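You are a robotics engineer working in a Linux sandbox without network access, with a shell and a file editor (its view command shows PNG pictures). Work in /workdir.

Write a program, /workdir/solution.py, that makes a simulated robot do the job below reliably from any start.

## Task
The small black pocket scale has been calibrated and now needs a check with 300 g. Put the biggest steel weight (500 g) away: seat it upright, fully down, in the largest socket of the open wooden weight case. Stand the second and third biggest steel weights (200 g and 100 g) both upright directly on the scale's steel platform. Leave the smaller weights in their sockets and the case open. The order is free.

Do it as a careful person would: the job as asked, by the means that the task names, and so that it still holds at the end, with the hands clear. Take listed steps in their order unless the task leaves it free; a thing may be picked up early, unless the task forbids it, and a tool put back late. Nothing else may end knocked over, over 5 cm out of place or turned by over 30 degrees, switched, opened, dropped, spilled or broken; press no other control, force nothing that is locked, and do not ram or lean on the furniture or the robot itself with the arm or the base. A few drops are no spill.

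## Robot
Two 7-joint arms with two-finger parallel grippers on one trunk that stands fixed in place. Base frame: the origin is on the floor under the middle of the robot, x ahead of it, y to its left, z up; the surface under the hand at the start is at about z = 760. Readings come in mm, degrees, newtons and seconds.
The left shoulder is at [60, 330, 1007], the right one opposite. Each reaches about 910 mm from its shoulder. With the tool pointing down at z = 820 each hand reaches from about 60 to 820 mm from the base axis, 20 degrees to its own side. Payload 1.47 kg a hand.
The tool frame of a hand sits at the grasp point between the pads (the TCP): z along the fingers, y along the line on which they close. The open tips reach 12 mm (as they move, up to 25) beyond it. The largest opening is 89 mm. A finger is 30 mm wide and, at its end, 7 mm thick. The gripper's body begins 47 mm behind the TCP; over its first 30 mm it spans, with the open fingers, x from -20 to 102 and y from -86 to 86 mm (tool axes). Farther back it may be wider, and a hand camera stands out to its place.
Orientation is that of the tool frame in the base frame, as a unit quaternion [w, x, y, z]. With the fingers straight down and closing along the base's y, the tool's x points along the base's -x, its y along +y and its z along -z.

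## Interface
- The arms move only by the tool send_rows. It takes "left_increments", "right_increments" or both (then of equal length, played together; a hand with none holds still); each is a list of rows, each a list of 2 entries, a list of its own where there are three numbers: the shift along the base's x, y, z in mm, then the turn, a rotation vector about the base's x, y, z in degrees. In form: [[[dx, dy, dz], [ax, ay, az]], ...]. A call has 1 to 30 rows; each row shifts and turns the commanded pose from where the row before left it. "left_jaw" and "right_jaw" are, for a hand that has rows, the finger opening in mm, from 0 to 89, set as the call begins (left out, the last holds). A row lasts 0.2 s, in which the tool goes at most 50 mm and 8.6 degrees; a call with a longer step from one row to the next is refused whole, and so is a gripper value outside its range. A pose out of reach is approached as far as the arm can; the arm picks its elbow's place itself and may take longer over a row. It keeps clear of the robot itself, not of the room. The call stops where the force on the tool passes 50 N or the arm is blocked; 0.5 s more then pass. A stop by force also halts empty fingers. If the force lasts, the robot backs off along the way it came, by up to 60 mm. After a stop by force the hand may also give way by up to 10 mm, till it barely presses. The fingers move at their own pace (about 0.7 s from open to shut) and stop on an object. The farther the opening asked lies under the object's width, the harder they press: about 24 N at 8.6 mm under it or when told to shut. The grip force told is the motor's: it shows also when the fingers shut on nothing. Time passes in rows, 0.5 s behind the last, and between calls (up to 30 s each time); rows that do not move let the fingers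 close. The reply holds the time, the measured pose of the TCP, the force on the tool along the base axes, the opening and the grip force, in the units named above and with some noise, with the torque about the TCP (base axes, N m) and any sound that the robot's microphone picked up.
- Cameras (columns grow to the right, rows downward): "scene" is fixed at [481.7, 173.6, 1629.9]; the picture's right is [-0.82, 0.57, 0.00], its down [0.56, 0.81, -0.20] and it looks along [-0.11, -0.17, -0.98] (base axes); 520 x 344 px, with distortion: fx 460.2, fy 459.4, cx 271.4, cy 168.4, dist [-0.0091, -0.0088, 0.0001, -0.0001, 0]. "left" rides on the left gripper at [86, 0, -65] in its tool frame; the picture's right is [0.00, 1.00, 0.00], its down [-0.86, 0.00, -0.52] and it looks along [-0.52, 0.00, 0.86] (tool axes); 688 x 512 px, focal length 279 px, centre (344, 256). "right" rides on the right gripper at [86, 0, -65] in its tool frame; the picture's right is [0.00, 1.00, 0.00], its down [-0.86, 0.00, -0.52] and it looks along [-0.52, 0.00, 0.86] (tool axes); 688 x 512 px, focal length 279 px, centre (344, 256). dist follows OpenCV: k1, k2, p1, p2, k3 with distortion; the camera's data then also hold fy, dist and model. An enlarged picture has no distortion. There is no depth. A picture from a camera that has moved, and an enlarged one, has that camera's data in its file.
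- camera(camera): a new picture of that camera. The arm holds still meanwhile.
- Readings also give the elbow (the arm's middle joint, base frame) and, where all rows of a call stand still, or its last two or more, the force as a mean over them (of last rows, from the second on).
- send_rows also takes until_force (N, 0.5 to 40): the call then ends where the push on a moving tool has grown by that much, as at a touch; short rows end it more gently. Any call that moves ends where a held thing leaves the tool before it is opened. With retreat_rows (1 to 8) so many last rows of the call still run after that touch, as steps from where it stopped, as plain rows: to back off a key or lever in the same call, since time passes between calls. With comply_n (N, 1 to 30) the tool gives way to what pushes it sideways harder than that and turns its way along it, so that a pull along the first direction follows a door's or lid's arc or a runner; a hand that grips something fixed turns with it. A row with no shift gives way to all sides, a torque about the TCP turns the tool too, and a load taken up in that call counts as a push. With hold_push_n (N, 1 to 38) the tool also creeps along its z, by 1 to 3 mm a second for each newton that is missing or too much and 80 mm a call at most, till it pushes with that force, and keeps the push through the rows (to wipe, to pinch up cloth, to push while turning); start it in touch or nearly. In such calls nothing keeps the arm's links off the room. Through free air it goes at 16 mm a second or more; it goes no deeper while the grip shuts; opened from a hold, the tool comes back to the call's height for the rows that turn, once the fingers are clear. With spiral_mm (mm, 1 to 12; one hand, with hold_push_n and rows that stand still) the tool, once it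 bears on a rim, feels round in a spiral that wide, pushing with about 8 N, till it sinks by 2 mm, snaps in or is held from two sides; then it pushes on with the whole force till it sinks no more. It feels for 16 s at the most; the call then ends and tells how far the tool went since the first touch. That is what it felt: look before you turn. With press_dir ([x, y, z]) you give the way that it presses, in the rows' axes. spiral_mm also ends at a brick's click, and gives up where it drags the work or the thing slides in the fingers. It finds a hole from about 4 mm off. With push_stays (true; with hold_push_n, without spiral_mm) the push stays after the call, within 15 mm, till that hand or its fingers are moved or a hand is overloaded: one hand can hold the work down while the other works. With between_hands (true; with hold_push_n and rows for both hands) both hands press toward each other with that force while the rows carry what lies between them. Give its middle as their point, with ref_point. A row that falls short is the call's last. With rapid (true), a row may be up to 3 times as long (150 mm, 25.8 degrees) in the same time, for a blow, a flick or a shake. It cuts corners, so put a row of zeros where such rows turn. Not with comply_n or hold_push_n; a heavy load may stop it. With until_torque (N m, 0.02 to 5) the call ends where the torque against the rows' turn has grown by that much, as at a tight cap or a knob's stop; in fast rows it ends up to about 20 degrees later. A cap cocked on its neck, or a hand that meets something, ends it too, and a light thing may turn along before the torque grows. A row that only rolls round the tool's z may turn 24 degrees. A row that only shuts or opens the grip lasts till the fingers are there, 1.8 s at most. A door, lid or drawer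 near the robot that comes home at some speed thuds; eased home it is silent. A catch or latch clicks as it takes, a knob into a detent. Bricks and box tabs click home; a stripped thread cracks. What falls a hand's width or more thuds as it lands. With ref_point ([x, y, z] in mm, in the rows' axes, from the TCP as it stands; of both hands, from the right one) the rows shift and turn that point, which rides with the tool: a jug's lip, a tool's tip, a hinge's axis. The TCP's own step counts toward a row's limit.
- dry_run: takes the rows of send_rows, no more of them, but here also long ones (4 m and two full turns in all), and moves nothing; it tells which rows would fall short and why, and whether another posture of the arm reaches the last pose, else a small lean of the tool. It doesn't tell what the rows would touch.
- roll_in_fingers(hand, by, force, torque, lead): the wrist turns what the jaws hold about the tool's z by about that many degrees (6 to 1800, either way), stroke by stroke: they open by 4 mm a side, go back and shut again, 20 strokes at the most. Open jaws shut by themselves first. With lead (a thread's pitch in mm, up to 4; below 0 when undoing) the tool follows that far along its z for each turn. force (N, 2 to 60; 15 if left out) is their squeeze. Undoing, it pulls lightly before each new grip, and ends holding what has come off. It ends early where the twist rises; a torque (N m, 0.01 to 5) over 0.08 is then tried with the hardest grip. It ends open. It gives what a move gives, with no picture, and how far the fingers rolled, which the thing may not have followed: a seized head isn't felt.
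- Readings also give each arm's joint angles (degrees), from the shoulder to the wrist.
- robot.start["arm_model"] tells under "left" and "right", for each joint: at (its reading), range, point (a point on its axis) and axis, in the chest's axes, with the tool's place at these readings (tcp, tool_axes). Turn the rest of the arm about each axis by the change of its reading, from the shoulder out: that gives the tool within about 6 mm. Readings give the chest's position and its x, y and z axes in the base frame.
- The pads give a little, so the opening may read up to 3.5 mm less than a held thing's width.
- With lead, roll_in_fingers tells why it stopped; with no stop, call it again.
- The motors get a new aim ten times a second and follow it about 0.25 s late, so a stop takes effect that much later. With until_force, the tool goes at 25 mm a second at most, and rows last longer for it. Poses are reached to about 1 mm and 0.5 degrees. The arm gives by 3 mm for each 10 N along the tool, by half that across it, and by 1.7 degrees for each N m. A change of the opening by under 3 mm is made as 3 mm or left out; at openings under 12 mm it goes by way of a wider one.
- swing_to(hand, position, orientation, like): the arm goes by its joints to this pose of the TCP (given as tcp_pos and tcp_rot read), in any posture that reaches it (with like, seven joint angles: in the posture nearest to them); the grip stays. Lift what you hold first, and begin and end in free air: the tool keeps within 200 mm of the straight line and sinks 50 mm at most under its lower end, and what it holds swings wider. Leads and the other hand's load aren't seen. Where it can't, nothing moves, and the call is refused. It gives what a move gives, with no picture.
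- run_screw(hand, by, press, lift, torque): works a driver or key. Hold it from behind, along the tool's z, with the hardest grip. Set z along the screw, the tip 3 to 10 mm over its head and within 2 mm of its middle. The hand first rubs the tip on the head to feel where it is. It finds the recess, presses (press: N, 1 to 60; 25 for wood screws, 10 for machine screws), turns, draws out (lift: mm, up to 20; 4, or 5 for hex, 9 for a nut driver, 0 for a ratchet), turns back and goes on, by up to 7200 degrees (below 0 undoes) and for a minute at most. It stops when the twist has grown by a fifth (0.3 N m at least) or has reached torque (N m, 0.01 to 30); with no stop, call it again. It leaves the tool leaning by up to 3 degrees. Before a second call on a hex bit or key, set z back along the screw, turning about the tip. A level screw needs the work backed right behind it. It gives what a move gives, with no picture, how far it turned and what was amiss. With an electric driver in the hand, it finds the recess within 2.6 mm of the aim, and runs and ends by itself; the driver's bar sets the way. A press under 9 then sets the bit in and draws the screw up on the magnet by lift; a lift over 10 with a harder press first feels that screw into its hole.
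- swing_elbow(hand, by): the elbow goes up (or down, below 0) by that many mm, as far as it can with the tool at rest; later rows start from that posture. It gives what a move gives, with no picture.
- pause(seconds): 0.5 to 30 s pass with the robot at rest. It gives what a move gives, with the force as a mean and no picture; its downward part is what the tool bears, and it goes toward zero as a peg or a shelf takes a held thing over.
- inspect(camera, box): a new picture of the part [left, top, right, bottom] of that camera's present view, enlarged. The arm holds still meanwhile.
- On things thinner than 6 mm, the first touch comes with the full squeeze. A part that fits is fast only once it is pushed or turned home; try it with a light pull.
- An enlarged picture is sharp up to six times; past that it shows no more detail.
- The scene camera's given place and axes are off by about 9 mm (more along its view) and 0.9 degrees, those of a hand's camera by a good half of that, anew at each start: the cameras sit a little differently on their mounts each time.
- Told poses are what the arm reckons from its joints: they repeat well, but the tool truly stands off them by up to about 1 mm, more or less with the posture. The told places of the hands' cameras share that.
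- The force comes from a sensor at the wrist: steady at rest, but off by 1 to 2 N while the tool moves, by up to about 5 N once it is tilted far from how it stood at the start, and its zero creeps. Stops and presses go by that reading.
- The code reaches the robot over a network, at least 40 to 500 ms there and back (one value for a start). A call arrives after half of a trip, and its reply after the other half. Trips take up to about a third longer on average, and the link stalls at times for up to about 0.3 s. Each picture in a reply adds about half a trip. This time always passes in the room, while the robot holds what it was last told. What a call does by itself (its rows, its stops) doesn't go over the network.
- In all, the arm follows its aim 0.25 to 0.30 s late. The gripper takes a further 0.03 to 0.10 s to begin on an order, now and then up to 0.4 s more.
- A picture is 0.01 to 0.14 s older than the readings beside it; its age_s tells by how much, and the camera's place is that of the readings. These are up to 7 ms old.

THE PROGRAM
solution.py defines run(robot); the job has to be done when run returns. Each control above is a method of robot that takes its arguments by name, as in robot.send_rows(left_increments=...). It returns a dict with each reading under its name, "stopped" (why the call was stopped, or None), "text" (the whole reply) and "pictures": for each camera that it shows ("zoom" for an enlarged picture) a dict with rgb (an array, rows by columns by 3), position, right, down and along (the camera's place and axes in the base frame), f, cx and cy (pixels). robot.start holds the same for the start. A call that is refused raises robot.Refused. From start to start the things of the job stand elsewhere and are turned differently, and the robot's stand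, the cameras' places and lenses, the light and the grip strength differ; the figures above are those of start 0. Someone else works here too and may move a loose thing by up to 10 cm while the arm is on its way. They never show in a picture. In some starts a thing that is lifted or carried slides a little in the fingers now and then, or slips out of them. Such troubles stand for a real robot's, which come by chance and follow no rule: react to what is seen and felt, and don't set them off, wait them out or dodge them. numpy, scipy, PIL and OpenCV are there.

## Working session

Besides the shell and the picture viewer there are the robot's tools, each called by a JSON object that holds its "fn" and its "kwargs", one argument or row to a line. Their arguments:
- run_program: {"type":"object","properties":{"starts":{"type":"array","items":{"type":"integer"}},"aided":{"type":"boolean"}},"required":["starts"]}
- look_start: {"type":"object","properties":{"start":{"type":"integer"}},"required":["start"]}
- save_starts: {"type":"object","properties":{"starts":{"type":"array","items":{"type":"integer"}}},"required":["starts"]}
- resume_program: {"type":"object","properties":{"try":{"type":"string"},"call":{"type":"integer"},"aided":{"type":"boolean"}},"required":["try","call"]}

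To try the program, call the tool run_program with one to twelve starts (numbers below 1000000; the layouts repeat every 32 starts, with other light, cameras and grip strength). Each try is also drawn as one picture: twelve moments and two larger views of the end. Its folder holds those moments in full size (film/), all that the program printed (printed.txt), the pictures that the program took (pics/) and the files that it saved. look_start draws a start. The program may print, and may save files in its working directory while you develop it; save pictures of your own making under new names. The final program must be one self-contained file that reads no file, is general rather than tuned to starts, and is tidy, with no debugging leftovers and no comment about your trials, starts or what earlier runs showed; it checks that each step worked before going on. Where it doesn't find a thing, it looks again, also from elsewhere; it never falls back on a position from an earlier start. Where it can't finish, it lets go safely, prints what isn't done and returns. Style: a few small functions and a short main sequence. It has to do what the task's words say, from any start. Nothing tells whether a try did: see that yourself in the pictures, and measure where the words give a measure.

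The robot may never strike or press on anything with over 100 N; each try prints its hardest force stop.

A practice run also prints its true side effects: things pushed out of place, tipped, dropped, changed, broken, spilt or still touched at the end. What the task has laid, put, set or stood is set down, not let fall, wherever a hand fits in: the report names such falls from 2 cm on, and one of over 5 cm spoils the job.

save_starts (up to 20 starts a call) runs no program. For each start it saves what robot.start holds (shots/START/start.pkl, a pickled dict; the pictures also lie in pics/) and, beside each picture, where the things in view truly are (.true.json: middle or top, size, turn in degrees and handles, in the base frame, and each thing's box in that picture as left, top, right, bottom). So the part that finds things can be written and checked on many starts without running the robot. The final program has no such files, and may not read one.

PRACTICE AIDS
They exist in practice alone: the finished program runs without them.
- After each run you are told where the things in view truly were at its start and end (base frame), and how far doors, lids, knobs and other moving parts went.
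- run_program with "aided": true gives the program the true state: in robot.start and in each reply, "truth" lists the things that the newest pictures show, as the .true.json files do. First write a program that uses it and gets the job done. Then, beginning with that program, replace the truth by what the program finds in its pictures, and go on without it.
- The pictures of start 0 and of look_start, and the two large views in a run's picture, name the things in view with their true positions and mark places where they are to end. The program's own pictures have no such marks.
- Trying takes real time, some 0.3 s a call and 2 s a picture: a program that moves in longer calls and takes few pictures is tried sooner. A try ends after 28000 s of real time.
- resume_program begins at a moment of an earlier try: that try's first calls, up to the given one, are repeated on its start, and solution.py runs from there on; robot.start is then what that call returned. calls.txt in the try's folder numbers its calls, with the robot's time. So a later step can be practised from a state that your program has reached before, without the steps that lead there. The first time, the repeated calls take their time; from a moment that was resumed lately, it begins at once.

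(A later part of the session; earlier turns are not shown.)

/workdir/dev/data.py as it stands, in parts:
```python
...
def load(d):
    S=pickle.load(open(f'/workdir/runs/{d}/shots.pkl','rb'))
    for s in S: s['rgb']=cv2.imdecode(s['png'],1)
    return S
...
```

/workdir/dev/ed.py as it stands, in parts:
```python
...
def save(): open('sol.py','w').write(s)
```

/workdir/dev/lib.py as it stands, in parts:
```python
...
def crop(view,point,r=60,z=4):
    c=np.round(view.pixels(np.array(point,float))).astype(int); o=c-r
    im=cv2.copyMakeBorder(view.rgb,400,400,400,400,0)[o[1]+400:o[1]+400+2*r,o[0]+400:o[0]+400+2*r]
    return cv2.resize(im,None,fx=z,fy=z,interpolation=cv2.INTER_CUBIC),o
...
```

{"fn": "run_program", "kwargs": {
  "starts": [3335,3368,3401,3434,3467,3500,3533,3566,3599,3632]
}}

```text
start 3335: the program ran to its end; ended at 176 s after 102 calls; force stops 0; side effects: none; picture: runs/037_start3335/film.png
truly, at the start (base frame, mm): calibration weight middle [584.0, 324.0, 814.0], turned -90.0 degrees; five hundred gram socket top [573.0, 153.0, 766.0], turned -90.0 degrees; two hundred gram weight middle [573.0, 106.0, 790.0], turned -109.0 degrees; pocket scale platform top [584.0, 324.0, 781.0], turned -90.0 degrees; hundred gram weight middle [573.0, 67.0, 788.0], turned -98.0 degrees; twenty gram weight middle [573.0, -24.0, 787.0], turned -65.0 degrees; weight case lid middle [641.0, 54.0, 820.0], turned to 92.0 degrees (shut 0.0, open 92.0); twenty gram weight middle [573.0, 3.0, 787.0], turned -76.0 degrees; ten gram weight middle [573.0, -50.0, 787.0], turned -54.0 degrees; fifty gram weight middle [573.0, 33.0, 787.0], turned -87.0 degrees; weight case middle [570.0, 54.0, 773.0], turned -90.0 degrees; case hook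 middle [531.0, 71.0, 775.0], turned to 70.0 degrees (shut 0.0, open 70.0); tester slider middle [695.0, -187.0, 777.0], slid to 0.0 (shut 0.0, open 20.0); tare key middle [521.0, 304.0, 779.0], slid to -0.0 (shut 0.0, open 1.0); battery tester middle [716.0, -220.0, 770.0], turned -90.0 degrees; mode key middle [528.0, 304.0, 779.0], slid to -0.0 (shut 0.0, open 1.0)
truly, at the end (base frame, mm): calibration weight middle [573.0, 152.0, 799.0], turned -90.0 degrees; five hundred gram socket top [573.0, 153.0, 766.0], turned -90.0 degrees; two hundred gram weight middle [603.0, 325.0, 806.0], turned -109.0 degrees; pocket scale platform top [584.0, 324.0, 781.0], turned -90.0 degrees; hundred gram weight middle [564.0, 324.0, 801.0], turned -97.0 degrees; mode key middle [528.0, 304.0, 779.0], slid to -0.0 (shut 0.0, open 1.0); power key middle [534.0, 304.0, 779.0], slid to -0.0 (shut 0.0, open 1.0); tare key middle [521.0, 304.0, 779.0], slid to -0.0 (shut 0.0, open 1.0); pocket scale middle [570.0, 324.0, 771.0], turned -90.0 degrees; weighing dish middle [705.0, 425.0, 771.0], turned -90.0 degrees; case hook middle [531.0, 71.0, 775.0], turned to 70.0 degrees (shut 0.0, open 70.0); weight case lid middle [640.0, 54.0, 820.0], turned to 92.0 degrees (shut 0.0, open 92.0); weight case middle [570.0, 54.0, 773.0], turned -90.0 degrees; fifty gram weight middle [573.0, 32.0, 787.0], turned -87.0 degrees; small weighing dish middle [800.0, 425.0, 768.0], turned -90.0 degrees; twenty gram weight middle [573.0, 3.0, 787.0], turned -76.0 degrees
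truly, parts that move: weight case lid turns from 0 (shut) to 92 (open) degrees: 92 at the start, 92 to 92 on the way, 92 at the end; case hook turns from 0 (shut) to 70 (open) degrees: 70 at the start, 70 to 70 on the way, 70 at the end; tester slider slides from 0 (shut) to 20 (open) mm: 0 at the start, 0 to 0 on the way, 0 at the end; tare key slides from 0 (shut) to 1 (open) mm: -0 at the start, -0 to -0 on the way, -0 at the end; mode key slides from 0 (shut) to 1 (open) mm: -0 at the start, -0 to -0 on the way, -0 at the end; power key slides from 0 (shut) to 1 (open) mm: -0 at the start, -0 to -0 on the way, -0 at the end
Done.

start 3368: the program ran to its end; ended at 197 s after 123 calls; force stops 0; side effects: none; picture: runs/037_start3368/film.png
truly, at the start (base frame, mm): calibration weight middle [584.0, 92.0, 814.0], turned -90.0 degrees; five hundred gram socket top [573.0, -79.0, 766.0], turned -90.0 degrees; two hundred gram weight middle [573.0, -126.0, 790.0], turned -109.0 degrees; pocket scale platform top [584.0, 92.0, 781.0], turned -90.0 degrees; hundred gram weight middle [573.0, -166.0, 788.0], turned -98.0 degrees; tare key middle [521.0, 72.0, 779.0], slid to -0.0 (shut 0.0, open 1.0); mode key middle [528.0, 72.0, 779.0], slid to -0.0 (shut 0.0, open 1.0); case hook middle [531.0, -161.0, 775.0], turned to 70.0 degrees (shut 0.0, open 70.0); power key middle [534.0, 72.0, 779.0], slid to -0.0 (shut 0.0, open 1.0); fifty gram weight middle [573.0, -200.0, 787.0], turned -87.0 degrees; twenty gram weight middle [573.0, -229.0, 787.0], turned -76.0 degrees; twenty gram weight middle [573.0, -256.0, 787.0], turned -65.0 degrees; pocket scale middle [570.0, 92.0, 771.0], turned -90.0 degrees; weight case middle [570.0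, -178.0, 773.0], turned -90.0 degrees; weight case lid middle [640.0, -178.0, 820.0], turned to 92.0 degrees (shut 0.0, open 92.0); ten gram weight middle [573.0, -282.0, 787.0], turned -54.0 degrees
truly, at the end (base frame, mm): calibration weight middle [573.0, -78.0, 799.0], turned -90.0 degrees; five hundred gram socket top [573.0, -79.0, 766.0], turned -90.0 degrees; two hundred gram weight middle [603.0, 92.0, 806.0], turned -111.0 degrees; pocket scale platform top [584.0, 92.0, 781.0], turned -90.0 degrees; hundred gram weight middle [567.0, 91.0, 801.0], turned -98.0 degrees; power key middle [534.0, 72.0, 779.0], slid to -0.0 (shut 0.0, open 1.0); mode key middle [528.0, 72.0, 779.0], slid to -0.0 (shut 0.0, open 1.0); tare key middle [521.0, 72.0, 779.0], slid to -0.0 (shut 0.0, open 1.0); pocket scale middle [570.0, 92.0, 771.0], turned -90.0 degrees; case hook middle [531.0, -161.0, 775.0], turned to 70.0 degrees (shut 0.0, open 70.0); weight case lid middle [640.0, -178.0, 820.0], turned to 92.0 degrees (shut 0.0, open 92.0); weight case middle [570.0, -178.0, 773.0], turned -90.0 degrees; fifty gram weight middle [573.0, -200.0, 787.0], turned -87.0 degrees; woven mat middle [830.0, 80.0, 761.0], its own corners [[665.0, 310.0, 761.0], [665.0, -150.0, 761.0], [995.0, -150.0, 761.0], [995.0, 310.0, 761.0]], 100% lying open; twenty gram weight middle [573.0, -229.0, 787.0], turned -76.0 degrees; weighing dish middle [705.0, 375.0, 771.0], turned -90.0 degrees
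truly, parts that move: tare key slides from 0 (shut) to 1 (open) mm: -0 at the start, -0 to -0 on the way, -0 at the end; mode key slides from 0 (shut) to 1 (open) mm: -0 at the start, -0 to -0 on the way, -0 at the end; case hook turns from 0 (shut) to 70 (open) degrees: 70 at the start, 70 to 70 on the way, 70 at the end; power key slides from 0 (shut) to 1 (open) mm: -0 at the start, -0 to -0 on the way, -0 at the end; weight case lid turns from 0 (shut) to 92 (open) degrees: 92 at the start, 92 to 92 on the way, 92 at the end; tester slider slides from 0 (shut) to 20 (open) mm: 0 at the start, 0 to 0 on the way, 0 at the end; right work table drawer slides from 0 (shut) to 661 (open) mm: 0 at the start, 0 to 0 on the way, 0 at the end
The 500 g weight: something was in the way.
The 200 g weight: it slipped in the fingers.
The 100 g weight: it slipped in the fingers.
Done.

start 3401: the program ran to its end; ended at 169 s after 100 calls; force stops 0; side effects: none; picture: runs/037_start3401/film.png
truly, at the start (base frame, mm): calibration weight middle [684.0, 69.0, 814.0], turned -90.0 degrees; five hundred gram socket top [673.0, -102.0, 766.0], turned -90.0 degrees; two hundred gram weight middle [673.0, -149.0, 790.0], turned -109.0 degrees; pocket scale platform top [684.0, 69.0, 781.0], turned -90.0 degrees; hundred gram weight middle [673.0, -188.0, 788.0], turned -98.0 degrees; tare key middle [621.0, 49.0, 779.0], slid to -0.0 (shut 0.0, open 1.0); mode key middle [628.0, 49.0, 779.0], slid to -0.0 (shut 0.0, open 1.0); power key middle [634.0, 49.0, 780.0], slid to -0.0 (shut 0.0, open 1.0); pocket scale middle [670.0, 69.0, 771.0], turned -90.0 degrees; case hook middle [631.0, -184.0, 775.0], turned to 70.0 degrees (shut 0.0, open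 70.0)
truly, at the end (base frame, mm): calibration weight middle [674.0, -102.0, 799.0], turned -90.0 degrees; five hundred gram socket top [673.0, -102.0, 766.0], turned -90.0 degrees; two hundred gram weight middle [703.0, 69.0, 806.0], turned -108.0 degrees; pocket scale platform top [684.0, 69.0, 781.0], turned -90.0 degrees; hundred gram weight middle [666.0, 69.0, 801.0], turned -98.0 degrees; power key middle [634.0, 49.0, 779.0], slid to -0.0 (shut 0.0, open 1.0); mode key middle [628.0, 49.0, 779.0], slid to -0.0 (shut 0.0, open 1.0); tare key middle [621.0, 49.0, 779.0], slid to -0.0 (shut 0.0, open 1.0); pocket scale middle [670.0, 69.0, 771.0], turned -90.0 degrees; case hook middle [631.0, -184.0, 775.0], turned to 70.0 degrees (shut 0.0, open 70.0); weight case lid middle [741.0, -201.0, 820.0], turned to 92.0 degrees (shut 0.0, open 92.0); weight case middle [670.0, -201.0, 773.0], turned -90.0 degrees; fifty gram weight middle [673.0, -223.0, 787.0], turned -87.0 degrees; woven mat middle [930.0, 80.0, 761.0], its own corners [[765.0, 310.0, 761.0], [765.0, -150.0, 761.0], [1095.0, -150.0, 761.0], [1095.0, 310.0, 761.0]], 100% lying open; twenty gram weight middle [673.0, -252.0, 787.0], turned -76.0 degrees; tester slider middle [795.0, -237.0, 777.0], slid to 0.0 (shut 0.0, open 20.0)
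truly, parts that move: tare key slides from 0 (shut) to 1 (open) mm: -0 at the start, -0 to -0 on the way, -0 at the end; mode key slides from 0 (shut) to 1 (open) mm: -0 at the start, -0 to -0 on the way, -0 at the end; power key slides from 0 (shut) to 1 (open) mm: -0 at the start, -0 to -0 on the way, -0 at the end; case hook turns from 0 (shut) to 70 (open) degrees: 70 at the start, 70 to 70 on the way, 70 at the end; weight case lid turns from 0 (shut) to 92 (open) degrees: 92 at the start, 92 to 92 on the way, 92 at the end; tester slider slides from 0 (shut) to 20 (open) mm: 0 at the start, 0 to 0 on the way, 0 at the end; right work table drawer slides from 0 (shut) to 661 (open) mm: 0 at the start, 0 to 0 on the way, 0 at the end
Done.

start 3434: the program ran to its end; ended at 192 s after 101 calls; force stops 0; side effects: none; picture: runs/037_start3434/film.png
truly, at the start (base frame, mm): calibration weight middle [584.0, 245.0, 814.0], turned -90.0 degrees; five hundred gram socket top [573.0, 74.0, 766.0], turned -90.0 degrees; two hundred gram weight middle [573.0, 27.0, 790.0], turned -109.0 degrees; pocket scale platform top [584.0, 245.0, 781.0], turned -90.0 degrees; hundred gram weight middle [573.0, -13.0, 788.0], turned -98.0 degrees; tare key middle [521.0, 225.0, 780.0], slid to -0.0 (shut 0.0, open 1.0); mode key middle [528.0, 225.0, 779.0], slid to -0.0 (shut 0.0, open 1.0); power key middle [534.0, 225.0, 779.0], slid to -0.0 (shut 0.0, open 1.0); pocket scale middle [570.0, 245.0, 771.0], turned -90.0 degrees; case hook middle [531.0, -8.0, 775.0], turned to 70.0 degrees (shut 0.0, open 70.0); twenty gram weight middle [573.0, -103.0, 787.0], turned -65.0 degrees; twenty gram weight middle [573.0, -76.0, 787.0], turned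 -76.0 degrees; ten gram weight middle [573.0, -129.0, 787.0], turned -54.0 degrees; fifty gram weight middle [573.0, -47.0, 787.0], turned -87.0 degrees; weighing dish middle [705.0, 425.0, 771.0], turned -90.0 degrees; weight case middle [570.0, -25.0, 773.0], turned -90.0 degrees
truly, at the end (base frame, mm): calibration weight middle [574.0, 74.0, 799.0], turned -90.0 degrees; five hundred gram socket top [573.0, 74.0, 766.0], turned -90.0 degrees; two hundred gram weight middle [603.0, 245.0, 806.0], turned -110.0 degrees; pocket scale platform top [584.0, 245.0, 781.0], turned -90.0 degrees; hundred gram weight middle [566.0, 245.0, 801.0], turned -98.0 degrees; mode key middle [528.0, 225.0, 779.0], slid to -0.0 (shut 0.0, open 1.0); power key middle [534.0, 225.0, 779.0], slid to -0.0 (shut 0.0, open 1.0); tare key middle [521.0, 225.0, 779.0], slid to -0.0 (shut 0.0, open 1.0); pocket scale middle [570.0, 245.0, 771.0], turned -90.0 degrees; case hook middle [532.0, -8.0, 775.0], turned to 70.0 degrees (shut 0.0, open 70.0); weighing dish middle [705.0, 425.0, 771.0], turned -90.0 degrees; weight case lid middle [641.0, -25.0, 820.0], turned to 92.0 degrees (shut 0.0, open 92.0); weight case middle [570.0, -25.0, 773.0], turned -90.0 degrees; fifty gram weight middle [573.0, -47.0, 787.0], turned -87.0 degrees; twenty gram weight middle [573.0, -76.0, 787.0], turned -76.0 degrees; small weighing dish middle [800.0, 425.0, 768.0], turned -90.0 degrees
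truly, parts that move: tare key slides from 0 (shut) to 1 (open) mm: -0 at the start, -0 to -0 on the way, -0 at the end; mode key slides from 0 (shut) to 1 (open) mm: -0 at the start, -0 to -0 on the way, -0 at the end; power key slides from 0 (shut) to 1 (open) mm: -0 at the start, -0 to -0 on the way, -0 at the end; case hook turns from 0 (shut) to 70 (open) degrees: 70 at the start, 70 to 70 on the way, 70 at the end; weight case lid turns from 0 (shut) to 92 (open) degrees: 92 at the start, 92 to 92 on the way, 92 at the end; tester slider slides from 0 (shut) to 20 (open) mm: 0 at the start, 0 to 0 on the way, 0 at the end
Done.

start 3467: the program ran to its end; ended at 180 s after 101 calls; force stops 0; side effects: none; picture: runs/037_start3467/film.png
truly, at the start (base frame, mm): calibration weight middle [634.0, 271.0, 814.0], turned -90.0 degrees; five hundred gram socket top [623.0, 100.0, 766.0], turned -90.0 degrees; two hundred gram weight middle [623.0, 53.0, 790.0], turned -109.0 degrees; pocket scale platform top [634.0, 271.0, 781.0], turned -90.0 degrees; hundred gram weight middle [623.0, 13.0, 788.0], turned -98.0 degrees; twenty gram weight middle [623.0, -77.0, 787.0], turned -65.0 degrees; ten gram weight middle [623.0, -103.0, 787.0], turned -54.0 degrees; twenty gram weight middle [623.0, -50.0, 787.0], turned -76.0 degrees; fifty gram weight middle [623.0, -21.0, 787.0], turned -87.0 degrees; case hook middle [581.0, 18.0, 775.0], turned to 70.0 degrees (shut 0.0, open 70.0); tare key middle [571.0, 251.0, 780.0], slid to -0.0 (shut 0.0, open 1.0); mode key middle [578.0, 251.0, 779.0], slid to -0.0 (shut 0.0, open 1.0); power key middle [584.0, 251.0, 779.0], slid to -0.0 (shut 0.0, open 1.0); weight case middle [620.0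, 1.0, 773.0], turned -90.0 degrees; weight case lid middle [691.0, 1.0, 820.0], turned to 92.0 degrees (shut 0.0, open 92.0); pocket scale middle [620.0, 271.0, 771.0], turned -90.0 degrees
truly, at the end (base frame, mm): calibration weight middle [623.0, 99.0, 799.0], turned -90.0 degrees; five hundred gram socket top [623.0, 100.0, 766.0], turned -90.0 degrees; two hundred gram weight middle [652.0, 270.0, 806.0], turned -109.0 degrees; pocket scale platform top [634.0, 271.0, 781.0], turned -90.0 degrees; hundred gram weight middle [616.0, 271.0, 801.0], turned -98.0 degrees; mode key middle [578.0, 251.0, 779.0], slid to -0.0 (shut 0.0, open 1.0); power key middle [584.0, 251.0, 779.0], slid to -0.0 (shut 0.0, open 1.0); tare key middle [571.0, 251.0, 779.0], slid to -0.0 (shut 0.0, open 1.0); pocket scale middle [620.0, 271.0, 771.0], turned -90.0 degrees; weighing dish middle [755.0, 425.0, 771.0], turned -90.0 degrees; case hook middle [581.0, 18.0, 775.0], turned to 70.0 degrees (shut 0.0, open 70.0); weight case lid middle [691.0, 1.0, 820.0], turned to 92.0 degrees (shut 0.0, open 92.0); weight case middle [620.0, 1.0, 773.0], turned -90.0 degrees; fifty gram weight middle [623.0, -21.0, 787.0], turned -87.0 degrees; small weighing dish middle [850.0, 425.0, 768.0], turned -90.0 degrees; twenty gram weight middle [623.0, -50.0, 787.0], turned -76.0 degrees
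truly, parts that move: case hook turns from 0 (shut) to 70 (open) degrees: 70 at the start, 70 to 70 on the way, 70 at the end; tare key slides from 0 (shut) to 1 (open) mm: -0 at the start, -0 to -0 on the way, -0 at the end; mode key slides from 0 (shut) to 1 (open) mm: -0 at the start, -0 to -0 on the way, -0 at the end; power key slides from 0 (shut) to 1 (open) mm: -0 at the start, -0 to -0 on the way, -0 at the end; weight case lid turns from 0 (shut) to 92 (open) degrees: 92 at the start, 92 to 92 on the way, 92 at the end; tester slider slides from 0 (shut) to 20 (open) mm: 0 at the start, 0 to 0 on the way, 0 at the end
Done.

start 3500: the program ran to its end; ended at 176 s after 100 calls; force stops 0; side effects: none; picture: runs/037_start3500/film.png
truly, at the start (base frame, mm): calibration weight middle [584.0, 230.0, 814.0], turned -90.0 degrees; five hundred gram socket top [573.0, 59.0, 766.0], turned -90.0 degrees; two hundred gram weight middle [573.0, 12.0, 790.0], turned -109.0 degrees; pocket scale platform top [584.0, 230.0, 781.0], turned -90.0 degrees; hundred gram weight middle [573.0, -28.0, 788.0], turned -98.0 degrees; case hook middle [531.0, -23.0, 775.0], turned to 70.0 degrees (shut 0.0, open 70.0); fifty gram weight middle [573.0, -62.0, 787.0], turned -87.0 degrees; twenty gram weight middle [573.0, -91.0, 787.0], turned -76.0 degrees; twenty gram weight middle [573.0, -118.0, 787.0], turned -65.0 degrees; ten gram weight middle [573.0, -144.0, 787.0], turned -54.0 degrees; weight case lid middle [641.0, -40.0, 820.0], turned to 92.0 degrees (shut 0.0, open 92.0); weight case middle [570.0, -40.0, 773.0], turned -90.0 degrees; tare key middle [521.0, 210.0, 779.0], slid to -0.0 (shut 0.0, open 1.0); mode key middle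 [528.0, 210.0, 779.0], slid to -0.0 (shut 0.0, open 1.0); power key middle [534.0, 210.0, 779.0], slid to -0.0 (shut 0.0, open 1.0); tester slider middle [694.0, -237.0, 777.0], slid to 0.0 (shut 0.0, open 20.0)
truly, at the end (base frame, mm): calibration weight middle [573.0, 58.0, 799.0], turned -90.0 degrees; five hundred gram socket top [573.0, 59.0, 766.0], turned -90.0 degrees; two hundred gram weight middle [603.0, 230.0, 806.0], turned -109.0 degrees; pocket scale platform top [584.0, 230.0, 781.0], turned -90.0 degrees; hundred gram weight middle [566.0, 230.0, 801.0], turned -98.0 degrees; power key middle [534.0, 210.0, 779.0], slid to -0.0 (shut 0.0, open 1.0); mode key middle [528.0, 210.0, 779.0], slid to -0.0 (shut 0.0, open 1.0); tare key middle [521.0, 210.0, 779.0], slid to -0.0 (shut 0.0, open 1.0); pocket scale middle [570.0, 230.0, 771.0], turned -90.0 degrees; weighing dish middle [705.0, 375.0, 771.0], turned -90.0 degrees; case hook middle [531.0, -23.0, 775.0], turned to 70.0 degrees (shut 0.0, open 70.0); weight case lid middle [641.0, -40.0, 820.0], turned to 92.0 degrees (shut 0.0, open 92.0); weight case middle [570.0, -40.0, 773.0], turned -90.0 degrees; fifty gram weight middle [573.0, -62.0, 787.0], turned -87.0 degrees; small weighing dish middle [800.0, 375.0, 768.0], turned -90.0 degrees; twenty gram weight middle [573.0, -91.0, 787.0], turned -76.0 degrees
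truly, parts that move: case hook turns from 0 (shut) to 70 (open) degrees: 70 at the start, 70 to 70 on the way, 70 at the end; weight case lid turns from 0 (shut) to 92 (open) degrees: 92 at the start, 92 to 92 on the way, 92 at the end; tare key slides from 0 (shut) to 1 (open) mm: -0 at the start, -0 to -0 on the way, -0 at the end; mode key slides from 0 (shut) to 1 (open) mm: -0 at the start, -0 to -0 on the way, -0 at the end; power key slides from 0 (shut) to 1 (open) mm: -0 at the start, -0 to -0 on the way, -0 at the end; tester slider slides from 0 (shut) to 20 (open) mm: 0 at the start, 0 to 0 on the way, 0 at the end
Done.

start 3533: the program ran to its end; ended at 181 s after 100 calls; force stops 0; side effects: none; picture: runs/037_start3533/film.png
truly, at the start (base frame, mm): calibration weight middle [634.0, 82.0, 814.0], turned -90.0 degrees; five hundred gram socket top [623.0, -89.0, 766.0], turned -90.0 degrees; two hundred gram weight middle [623.0, -136.0, 790.0], turned -109.0 degrees; pocket scale platform top [634.0, 82.0, 781.0], turned -90.0 degrees; hundred gram weight middle [623.0, -176.0, 788.0], turned -98.0 degrees; case hook middle [581.0, -171.0, 775.0], turned to 70.0 degrees (shut 0.0, open 70.0); fifty gram weight middle [623.0, -210.0, 787.0], turned -87.0 degrees; twenty gram weight middle [623.0, -239.0, 787.0], turned -76.0 degrees; tare key middle [571.0, 62.0, 779.0], slid to -0.0 (shut 0.0, open 1.0); weight case middle [620.0, -188.0, 773.0], turned -90.0 degrees; twenty gram weight middle [623.0, -266.0, 787.0], turned -65.0 degrees; power key middle [584.0, 62.0, 779.0], slid to -0.0 (shut 0.0, open 1.0); ten gram weight middle [623.0, -292.0, 787.0], turned -54.0 degrees; weight case lid middle [690.0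, -188.0, 820.0], turned to 92.0 degrees (shut 0.0, open 92.0); pocket scale middle [620.0, 82.0, 771.0], turned -90.0 degrees; weighing dish middle [755.0, 275.0, 771.0], turned -90.0 degrees
truly, at the end (base frame, mm): calibration weight middle [623.0, -89.0, 799.0], turned -90.0 degrees; five hundred gram socket top [623.0, -89.0, 766.0], turned -90.0 degrees; two hundred gram weight middle [652.0, 82.0, 806.0], turned -108.0 degrees; pocket scale platform top [634.0, 82.0, 781.0], turned -90.0 degrees; hundred gram weight middle [616.0, 82.0, 801.0], turned -98.0 degrees; power key middle [584.0, 62.0, 779.0], slid to -0.0 (shut 0.0, open 1.0); mode key middle [578.0, 62.0, 779.0], slid to -0.0 (shut 0.0, open 1.0); tare key middle [571.0, 62.0, 779.0], slid to -0.0 (shut 0.0, open 1.0); pocket scale middle [620.0, 82.0, 771.0], turned -90.0 degrees; case hook middle [581.0, -171.0, 775.0], turned to 70.0 degrees (shut 0.0, open 70.0); weighing dish middle [755.0, 275.0, 771.0], turned -90.0 degrees; weight case lid middle [690.0, -188.0, 820.0], turned to 92.0 degrees (shut 0.0, open 92.0); weight case middle [620.0, -188.0, 773.0], turned -90.0 degrees; fifty gram weight middle [623.0, -210.0, 787.0], turned -87.0 degrees; twenty gram weight middle [623.0, -239.0, 787.0], turned -76.0 degrees; woven mat middle [880.0, -20.0, 761.0], its own corners [[715.0, 210.0, 761.0], [715.0, -250.0, 761.0], [1045.0, -250.0, 761.0], [1045.0, 210.0, 761.0]], 100% lying open
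truly, parts that move: case hook turns from 0 (shut) to 70 (open) degrees: 70 at the start, 70 to 70 on the way, 70 at the end; tare key slides from 0 (shut) to 1 (open) mm: -0 at the start, -0 to -0 on the way, -0 at the end; power key slides from 0 (shut) to 1 (open) mm: -0 at the start, -0 to -0 on the way, -0 at the end; weight case lid turns from 0 (shut) to 92 (open) degrees: 92 at the start, 92 to 92 on the way, 92 at the end; tester slider slides from 0 (shut) to 20 (open) mm: 0 at the start, 0 to 0 on the way, 0 at the end; mode key slides from 0 (shut) to 1 (open) mm: -0 at the start, -0 to -0 on the way, -0 at the end
Done.

start 3566: the program ran to its end; ended at 173 s after 100 calls; force stops 0; side effects: none; picture: runs/037_start3566/film.png
truly, at the start (base frame, mm): calibration weight middle [584.0, 90.0, 814.0], turned -90.0 degrees; five hundred gram socket top [573.0, -81.0, 766.0], turned -90.0 degrees; two hundred gram weight middle [573.0, -128.0, 790.0], turned -109.0 degrees; pocket scale platform top [584.0, 90.0, 781.0], turned -90.0 degrees; hundred gram weight middle [573.0, -168.0, 788.0], turned -98.0 degrees; case hook middle [531.0, -163.0, 775.0], turned to 70.0 degrees (shut 0.0, open 70.0); fifty gram weight middle [573.0, -202.0, 787.0], turned -87.0 degrees; twenty gram weight middle [573.0, -231.0, 787.0], turned -76.0 degrees; twenty gram weight middle [573.0, -258.0, 787.0], turned -65.0 degrees; ten gram weight middle [573.0, -284.0, 787.0], turned -54.0 degrees; weight case middle [570.0, -180.0, 773.0], turned -90.0 degrees; weight case lid middle [640.0, -180.0, 820.0], turned to 92.0 degrees (shut 0.0, open 92.0); tare key middle [521.0, 70.0, 779.0], slid to -0.0 (shut 0.0, open 1.0); mode key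 middle [528.0, 70.0, 779.0], slid to -0.0 (shut 0.0, open 1.0); power key middle [534.0, 70.0, 780.0], slid to -0.0 (shut 0.0, open 1.0); pocket scale middle [570.0, 90.0, 771.0], turned -90.0 degrees
truly, at the end (base frame, mm): calibration weight middle [573.0, -81.0, 799.0], turned -90.0 degrees; five hundred gram socket top [573.0, -81.0, 766.0], turned -90.0 degrees; two hundred gram weight middle [603.0, 90.0, 806.0], turned -109.0 degrees; pocket scale platform top [584.0, 90.0, 781.0], turned -90.0 degrees; hundred gram weight middle [565.0, 91.0, 801.0], turned -98.0 degrees; mode key middle [528.0, 70.0, 779.0], slid to -0.0 (shut 0.0, open 1.0); power key middle [534.0, 70.0, 779.0], slid to -0.0 (shut 0.0, open 1.0); tare key middle [521.0, 70.0, 779.0], slid to -0.0 (shut 0.0, open 1.0); pocket scale middle [570.0, 90.0, 771.0], turned -90.0 degrees; case hook middle [531.0, -163.0, 775.0], turned to 70.0 degrees (shut 0.0, open 70.0); weight case lid middle [640.0, -180.0, 820.0], turned to 92.0 degrees (shut 0.0, open 92.0); weight case middle [570.0, -180.0, 773.0], turned -90.0 degrees; fifty gram weight middle [573.0, -202.0, 787.0], turned -87.0 degrees; woven mat middle [830.0, 80.0, 761.0], its own corners [[665.0, 310.0, 761.0], [665.0, -150.0, 761.0], [995.0, -150.0, 761.0], [995.0, 310.0, 761.0]], 100% lying open; twenty gram weight middle [573.0, -231.0, 787.0], turned -76.0 degrees; weighing dish middle [705.0, 375.0, 771.0], turned -90.0 degrees
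truly, parts that move: case hook turns from 0 (shut) to 70 (open) degrees: 70 at the start, 70 to 70 on the way, 70 at the end; weight case lid turns from 0 (shut) to 92 (open) degrees: 92 at the start, 92 to 92 on the way, 92 at the end; tare key slides from 0 (shut) to 1 (open) mm: -0 at the start, -0 to -0 on the way, -0 at the end; mode key slides from 0 (shut) to 1 (open) mm: -0 at the start, -0 to -0 on the way, -0 at the end; power key slides from 0 (shut) to 1 (open) mm: -0 at the start, -0 to -0 on the way, -0 at the end; right work table drawer slides from 0 (shut) to 661 (open) mm: 0 at the start, 0 to 0 on the way, 0 at the end
Done.

start 3599: the program ran to its end; ended at 167 s after 100 calls; force stops 0; side effects: none; picture: runs/037_start3599/film.png
truly, at the start (base frame, mm): calibration weight middle [417.0, 150.0, 814.0], turned -90.0 degrees; five hundred gram socket top [406.0, -21.0, 766.0], turned -90.0 degrees; two hundred gram weight middle [406.0, -68.0, 790.0], turned -109.0 degrees; pocket scale platform top [417.0, 150.0, 781.0], turned -90.0 degrees; hundred gram weight middle [406.0, -107.0, 788.0], turned -98.0 degrees; weight case lid middle [474.0, -120.0, 820.0], turned to 92.0 degrees (shut 0.0, open 92.0); fifty gram weight middle [406.0, -142.0, 787.0], turned -87.0 degrees; case hook middle [364.0, -103.0, 775.0], turned to 70.0 degrees (shut 0.0, open 70.0); twenty gram weight middle [406.0, -171.0, 787.0], turned -76.0 degrees; weight case middle [403.0, -120.0, 773.0], turned -90.0 degrees; twenty gram weight middle [406.0, -198.0, 787.0], turned -65.0 degrees; ten gram weight middle [406.0, -224.0, 787.0], turned -54.0 degrees; tare key middle [354.0, 130.0, 779.0], slid to -0.0 (shut 0.0, open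 1.0); mode key middle [361.0, 130.0, 779.0], slid to -0.0 (shut 0.0, open 1.0); power key middle [367.0, 130.0, 780.0], slid to -0.0 (shut 0.0, open 1.0); pocket scale middle [403.0, 150.0, 771.0], turned -90.0 degrees
truly, at the end (base frame, mm): calibration weight middle [407.0, -21.0, 799.0], turned -90.0 degrees; five hundred gram socket top [406.0, -21.0, 766.0], turned -90.0 degrees; two hundred gram weight middle [435.0, 149.0, 806.0], turned -110.0 degrees; pocket scale platform top [417.0, 150.0, 781.0], turned -90.0 degrees; hundred gram weight middle [399.0, 150.0, 801.0], turned -98.0 degrees; mode key middle [361.0, 130.0, 779.0], slid to -0.0 (shut 0.0, open 1.0); power key middle [367.0, 130.0, 779.0], slid to -0.0 (shut 0.0, open 1.0); tare key middle [354.0, 130.0, 779.0], slid to -0.0 (shut 0.0, open 1.0); pocket scale middle [403.0, 150.0, 771.0], turned -90.0 degrees; case hook middle [364.0, -103.0, 775.0], turned to 70.0 degrees (shut 0.0, open 70.0); weight case lid middle [474.0, -120.0, 820.0], turned to 92.0 degrees (shut 0.0, open 92.0); weight case middle [403.0, -120.0, 773.0], turned -90.0 degrees; fifty gram weight middle [406.0, -141.0, 787.0], turned -87.0 degrees; twenty gram weight middle [406.0, -171.0, 787.0], turned -76.0 degrees; twenty gram weight middle [406.0, -198.0, 787.0], turned -65.0 degrees; wash bowl middle [500.0, -555.0, 788.0], turned -90.0 degrees
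truly, parts that move: weight case lid turns from 0 (shut) to 92 (open) degrees: 92 at the start, 92 to 92 on the way, 92 at the end; case hook turns from 0 (shut) to 70 (open) degrees: 70 at the start, 70 to 70 on the way, 70 at the end; tare key slides from 0 (shut) to 1 (open) mm: -0 at the start, -0 to -0 on the way, -0 at the end; mode key slides from 0 (shut) to 1 (open) mm: -0 at the start, -0 to -0 on the way, -0 at the end; power key slides from 0 (shut) to 1 (open) mm: -0 at the start, -0 to -0 on the way, -0 at the end
Done.

start 3632: the program ran to its end; ended at 201 s after 101 calls; force stops 0; side effects: none; picture: runs/037_start3632/film.png
truly, at the start (base frame, mm): calibration weight middle [684.0, 80.0, 814.0], turned -90.0 degrees; five hundred gram socket top [673.0, -91.0, 766.0], turned -90.0 degrees; two hundred gram weight middle [673.0, -138.0, 790.0], turned -109.0 degrees; pocket scale platform top [684.0, 80.0, 781.0], turned -90.0 degrees; hundred gram weight middle [673.0, -178.0, 788.0], turned -98.0 degrees; case hook middle [631.0, -173.0, 775.0], turned to 70.0 degrees (shut 0.0, open 70.0); fifty gram weight middle [673.0, -212.0, 787.0], turned -87.0 degrees; twenty gram weight middle [673.0, -241.0, 787.0], turned -76.0 degrees; twenty gram weight middle [673.0, -268.0, 787.0], turned -65.0 degrees; weight case middle [670.0, -190.0, 773.0], turned -90.0 degrees; ten gram weight middle [673.0, -294.0, 787.0], turned -54.0 degrees; weight case lid middle [740.0, -190.0, 820.0], turned to 92.0 degrees (shut 0.0, open 92.0); beaker middle [820.0, 665.0, 795.0], turned -90.0 degrees
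truly, at the end (base frame, mm): calibration weight middle [673.0, -91.0, 799.0], turned -93.0 degrees; five hundred gram socket top [673.0, -91.0, 766.0], turned -90.0 degrees; two hundred gram weight middle [703.0, 80.0, 806.0], turned -111.0 degrees; pocket scale platform top [684.0, 80.0, 781.0], turned -90.0 degrees; hundred gram weight middle [666.0, 80.0, 801.0], turned -98.0 degrees; power key middle [634.0, 60.0, 779.0], slid to -0.0 (shut 0.0, open 1.0); mode key middle [628.0, 60.0, 779.0], slid to -0.0 (shut 0.0, open 1.0); tare key middle [621.0, 60.0, 779.0], slid to -0.0 (shut 0.0, open 1.0); pocket scale middle [670.0, 80.0, 771.0], turned -90.0 degrees; case hook middle [631.0, -173.0, 775.0], turned to 70.0 degrees (shut 0.0, open 70.0); weighing dish middle [805.0, 275.0, 771.0], turned -90.0 degrees; weight case lid middle [740.0, -190.0, 820.0], turned to 92.0 degrees (shut 0.0, open 92.0); weight case middle [670.0, -190.0, 773.0], turned -90.0 degrees; fifty gram weight middle [673.0, -212.0, 787.0], turned -87.0 degrees; twenty gram weight middle [673.0, -241.0, 787.0], turned -76.0 degrees; woven mat middle [930.0, -20.0, 761.0], its own corners [[765.0, 210.0, 761.0], [765.0, -250.0, 761.0], [1095.0, -250.0, 761.0], [1095.0, 210.0, 761.0]], 100% lying open
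truly, parts that move: case hook turns from 0 (shut) to 70 (open) degrees: 70 at the start, 70 to 70 on the way, 70 at the end; weight case lid turns from 0 (shut) to 92 (open) degrees: 92 at the start, 92 to 92 on the way, 92 at the end; tester slider slides from 0 (shut) to 20 (open) mm: 0 at the start, 0 to 0 on the way, 0 at the end; tare key slides from 0 (shut) to 1 (open) mm: -0 at the start, -0 to -0 on the way, -0 at the end; mode key slides from 0 (shut) to 1 (open) mm: -0 at the start, -0 to -0 on the way, -0 at the end; power key slides from 0 (shut) to 1 (open) mm: -0 at the start, -0 to -0 on the way, -0 at the end; left work table drawer slides from 0 (shut) to 661 (open) mm: 0 at the start, 0 to 0 on the way, 0 at the end; right work table drawer slides from 0 (shut) to 661 (open) mm: 0 at the start, 0 to 0 on the way, 0 at the end
Done.
```

```bash
cd /workdir; for d in runs/03[567]_*; do cmp -s $d/solution.py solution.py || echo DIFFERS $d; done; grep -nE "open\(|pickle|truth|#D|imwrite|\.save\(" solution.py; grep -c . runs/03[567]_*/printed.txt | grep -v ":1$"
cat > /tmp/m.py <<'E'
import glob, json, os
from PIL import Image, ImageDraw
tiles=[]
for s in '2067 2232 3104 3269 3302 3368'.split():
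    d=glob.glob(f'/workdir/runs/03[567]_start{s}')[0]
    js=sorted(glob.glob(d+'/pics/*_left.json')+glob.glob(d+'/pics/*_right.json'))
    z=[(j,json.load(open(j))['position']) for j in js if int(os.path.basename(j)[:3])>18]
    top=z[0][1]
    ov=[j for j,p in z if max(abs(a-b) for a,b in zip(p,top))<4]
    print(s,[os.path.basename(j)[:3] for j in ov])
    tiles.append((s,ov))
W,H=270,190
im=Image.new('RGB',(W*6,H*len(tiles)))
for r,(s,ov) in enumerate(tiles):
    for c,j in enumerate(ov[:6]):
        p=Image.open(j[:-4]+'png').crop((209,90,479,280))
        ImageDraw.Draw(p).text((4,4),f'{s} {os.path.basename(j)[:3]}',fill=(255,255,0))
        im.paste(p,(c*W,r*H))
im.save('/tmp/m.png')
E
python /tmp/m.py
```

```text
runs/035_start2001/printed.txt:2
runs/035_start2067/printed.txt:2
runs/035_start2100/printed.txt:2
runs/035_start2232/printed.txt:5
runs/035_start2265/printed.txt:2
runs/036_start3071/printed.txt:3
runs/036_start3104/printed.txt:3
runs/036_start3269/printed.txt:2
runs/036_start3302/printed.txt:3
runs/037_start3368/printed.txt:4
2067 ['021', '054', '076', '131']
2232 ['019', '043', '101', '131', '147', '167']
3104 ['020', '054', '074', '130', '146']
3269 ['019', '024']
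3302 ['021', '059', '079', '126']
3368 ['020', '056', '073', '111']
```

View /tmp/m.png

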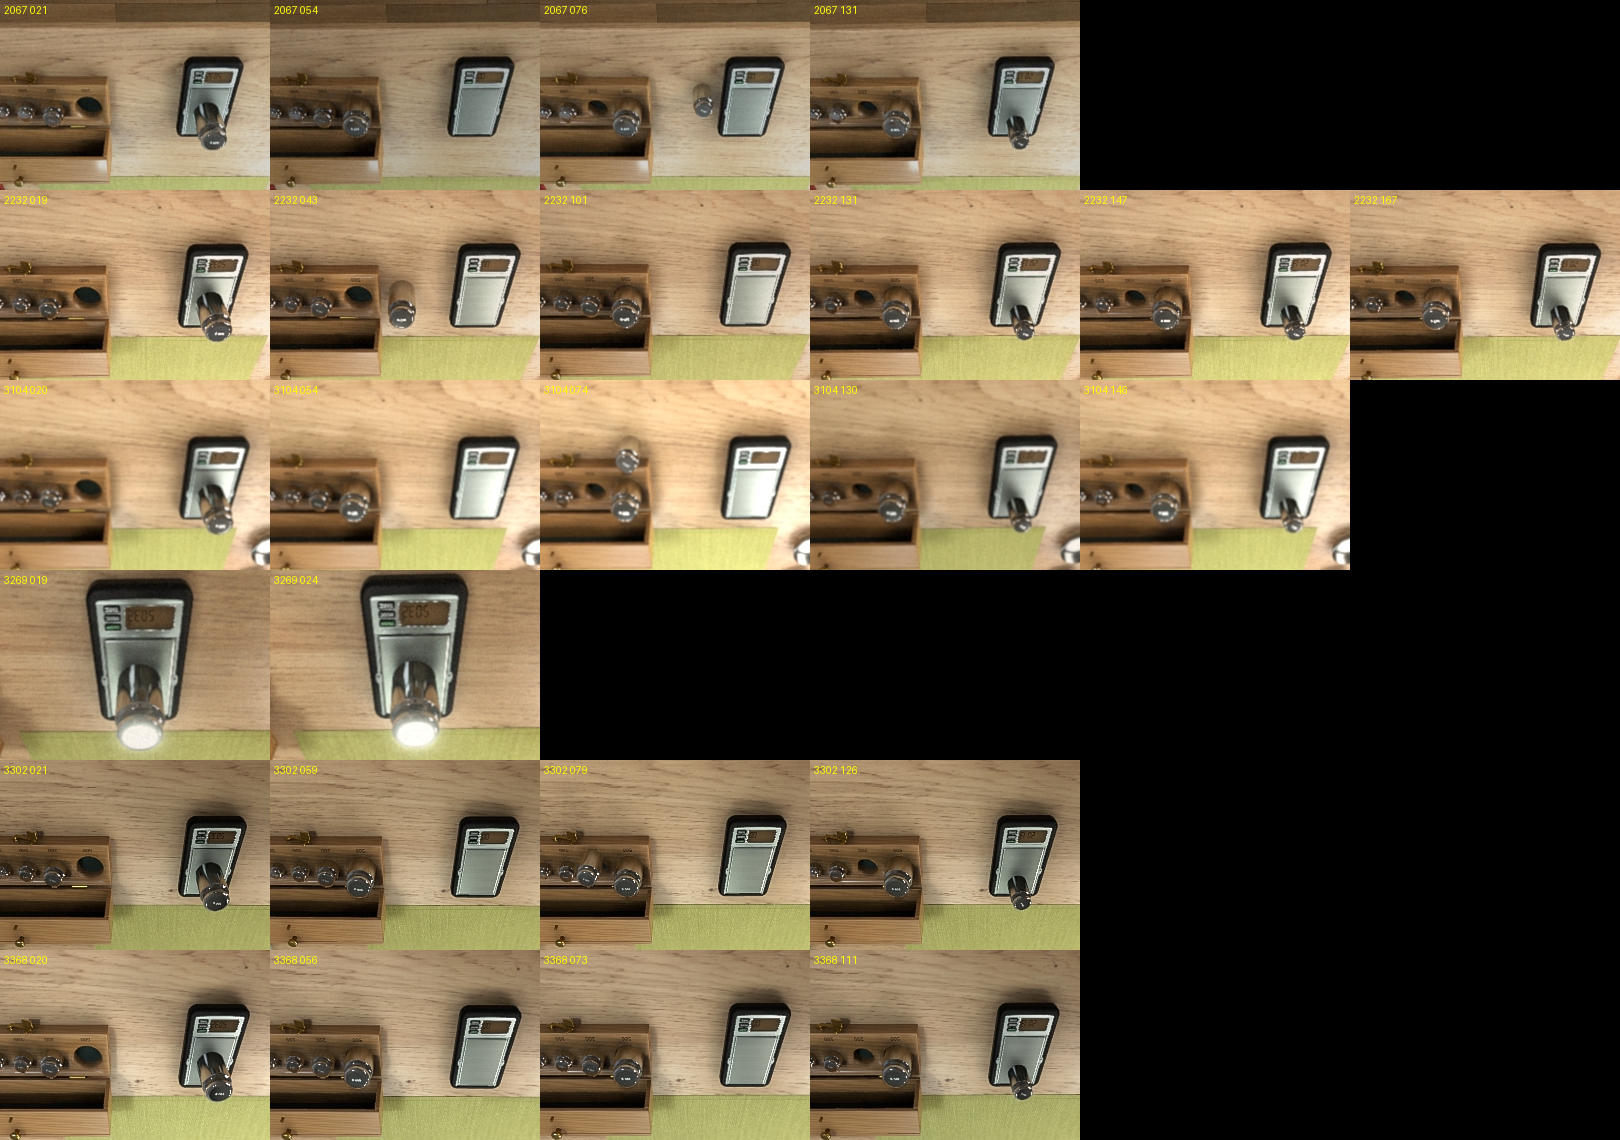

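View /workdir/runs/037_start3368/film.png

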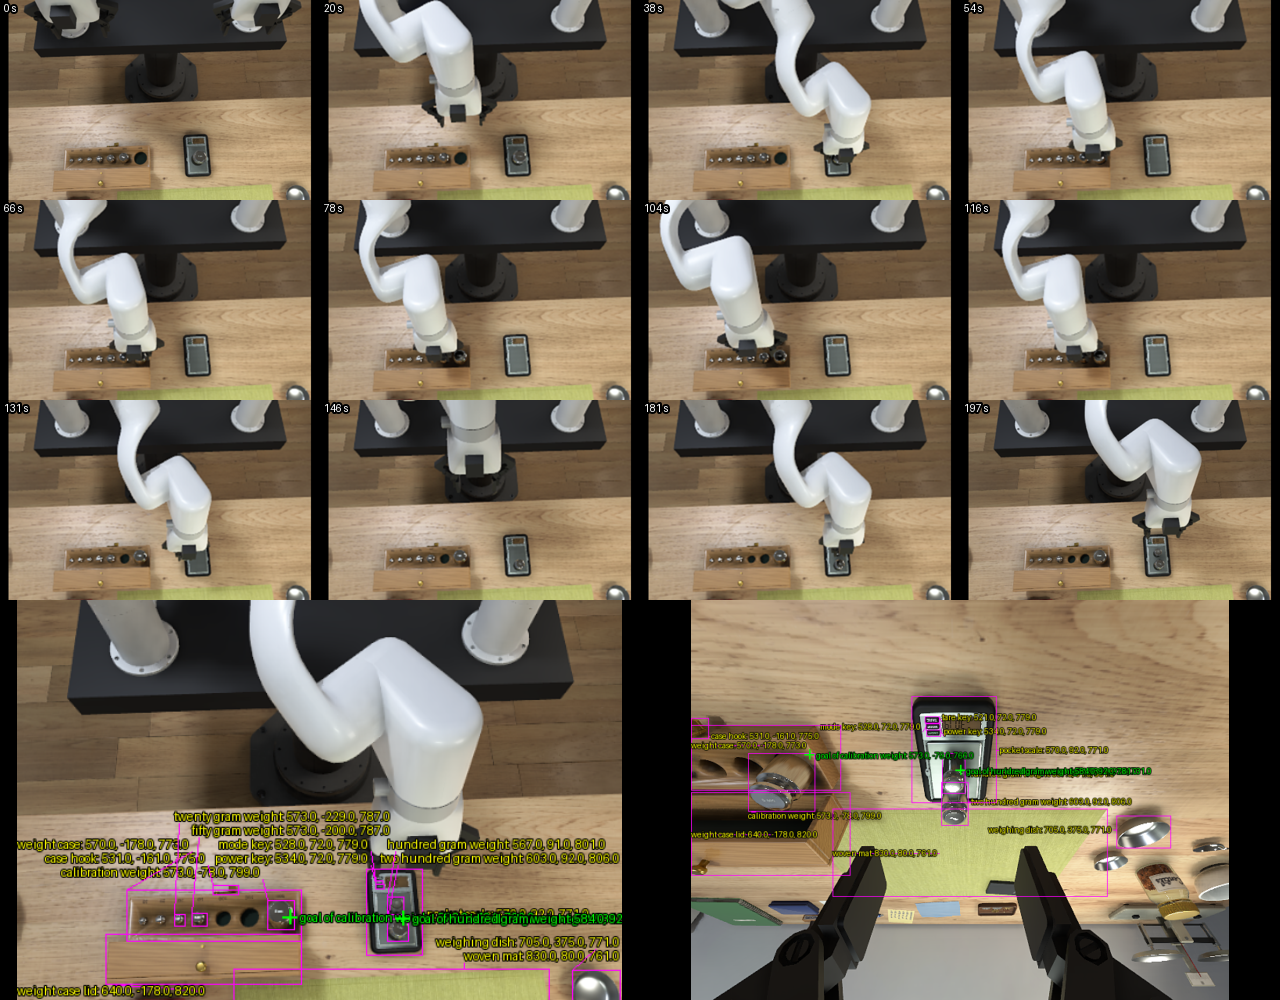

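```bash
cd /workdir/runs/036_start3269; python - <<'E'
import glob, os
from PIL import Image, ImageDraw
ps=[p for p in sorted(glob.glob('pics/*_right.png')+glob.glob('pics/*_left.png')) if 55<=int(os.path.basename(p)[:3])<=100][:12]
W,H=344,256
im=Image.new('RGB',(W*4,H*3))
for i,p in enumerate(ps):
    q=Image.open(p).crop((172,110,516,366)); ImageDraw.Draw(q).text((4,4),os.path.basename(p),fill=(255,255,0)); im.paste(q,(i%4*W,i//4*H))
im.save('/tmp/m.png')
E
```

```text
(no output)
```

View /tmp/m.png

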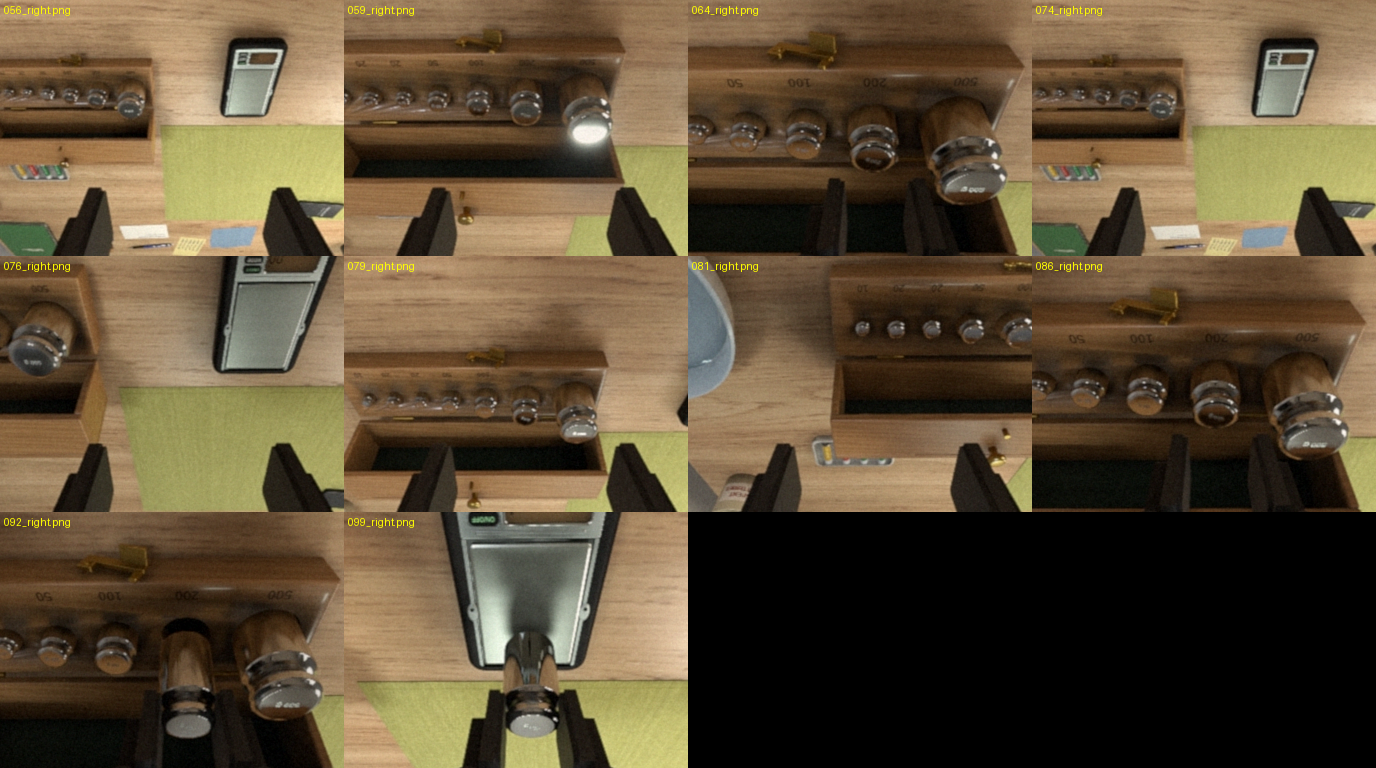

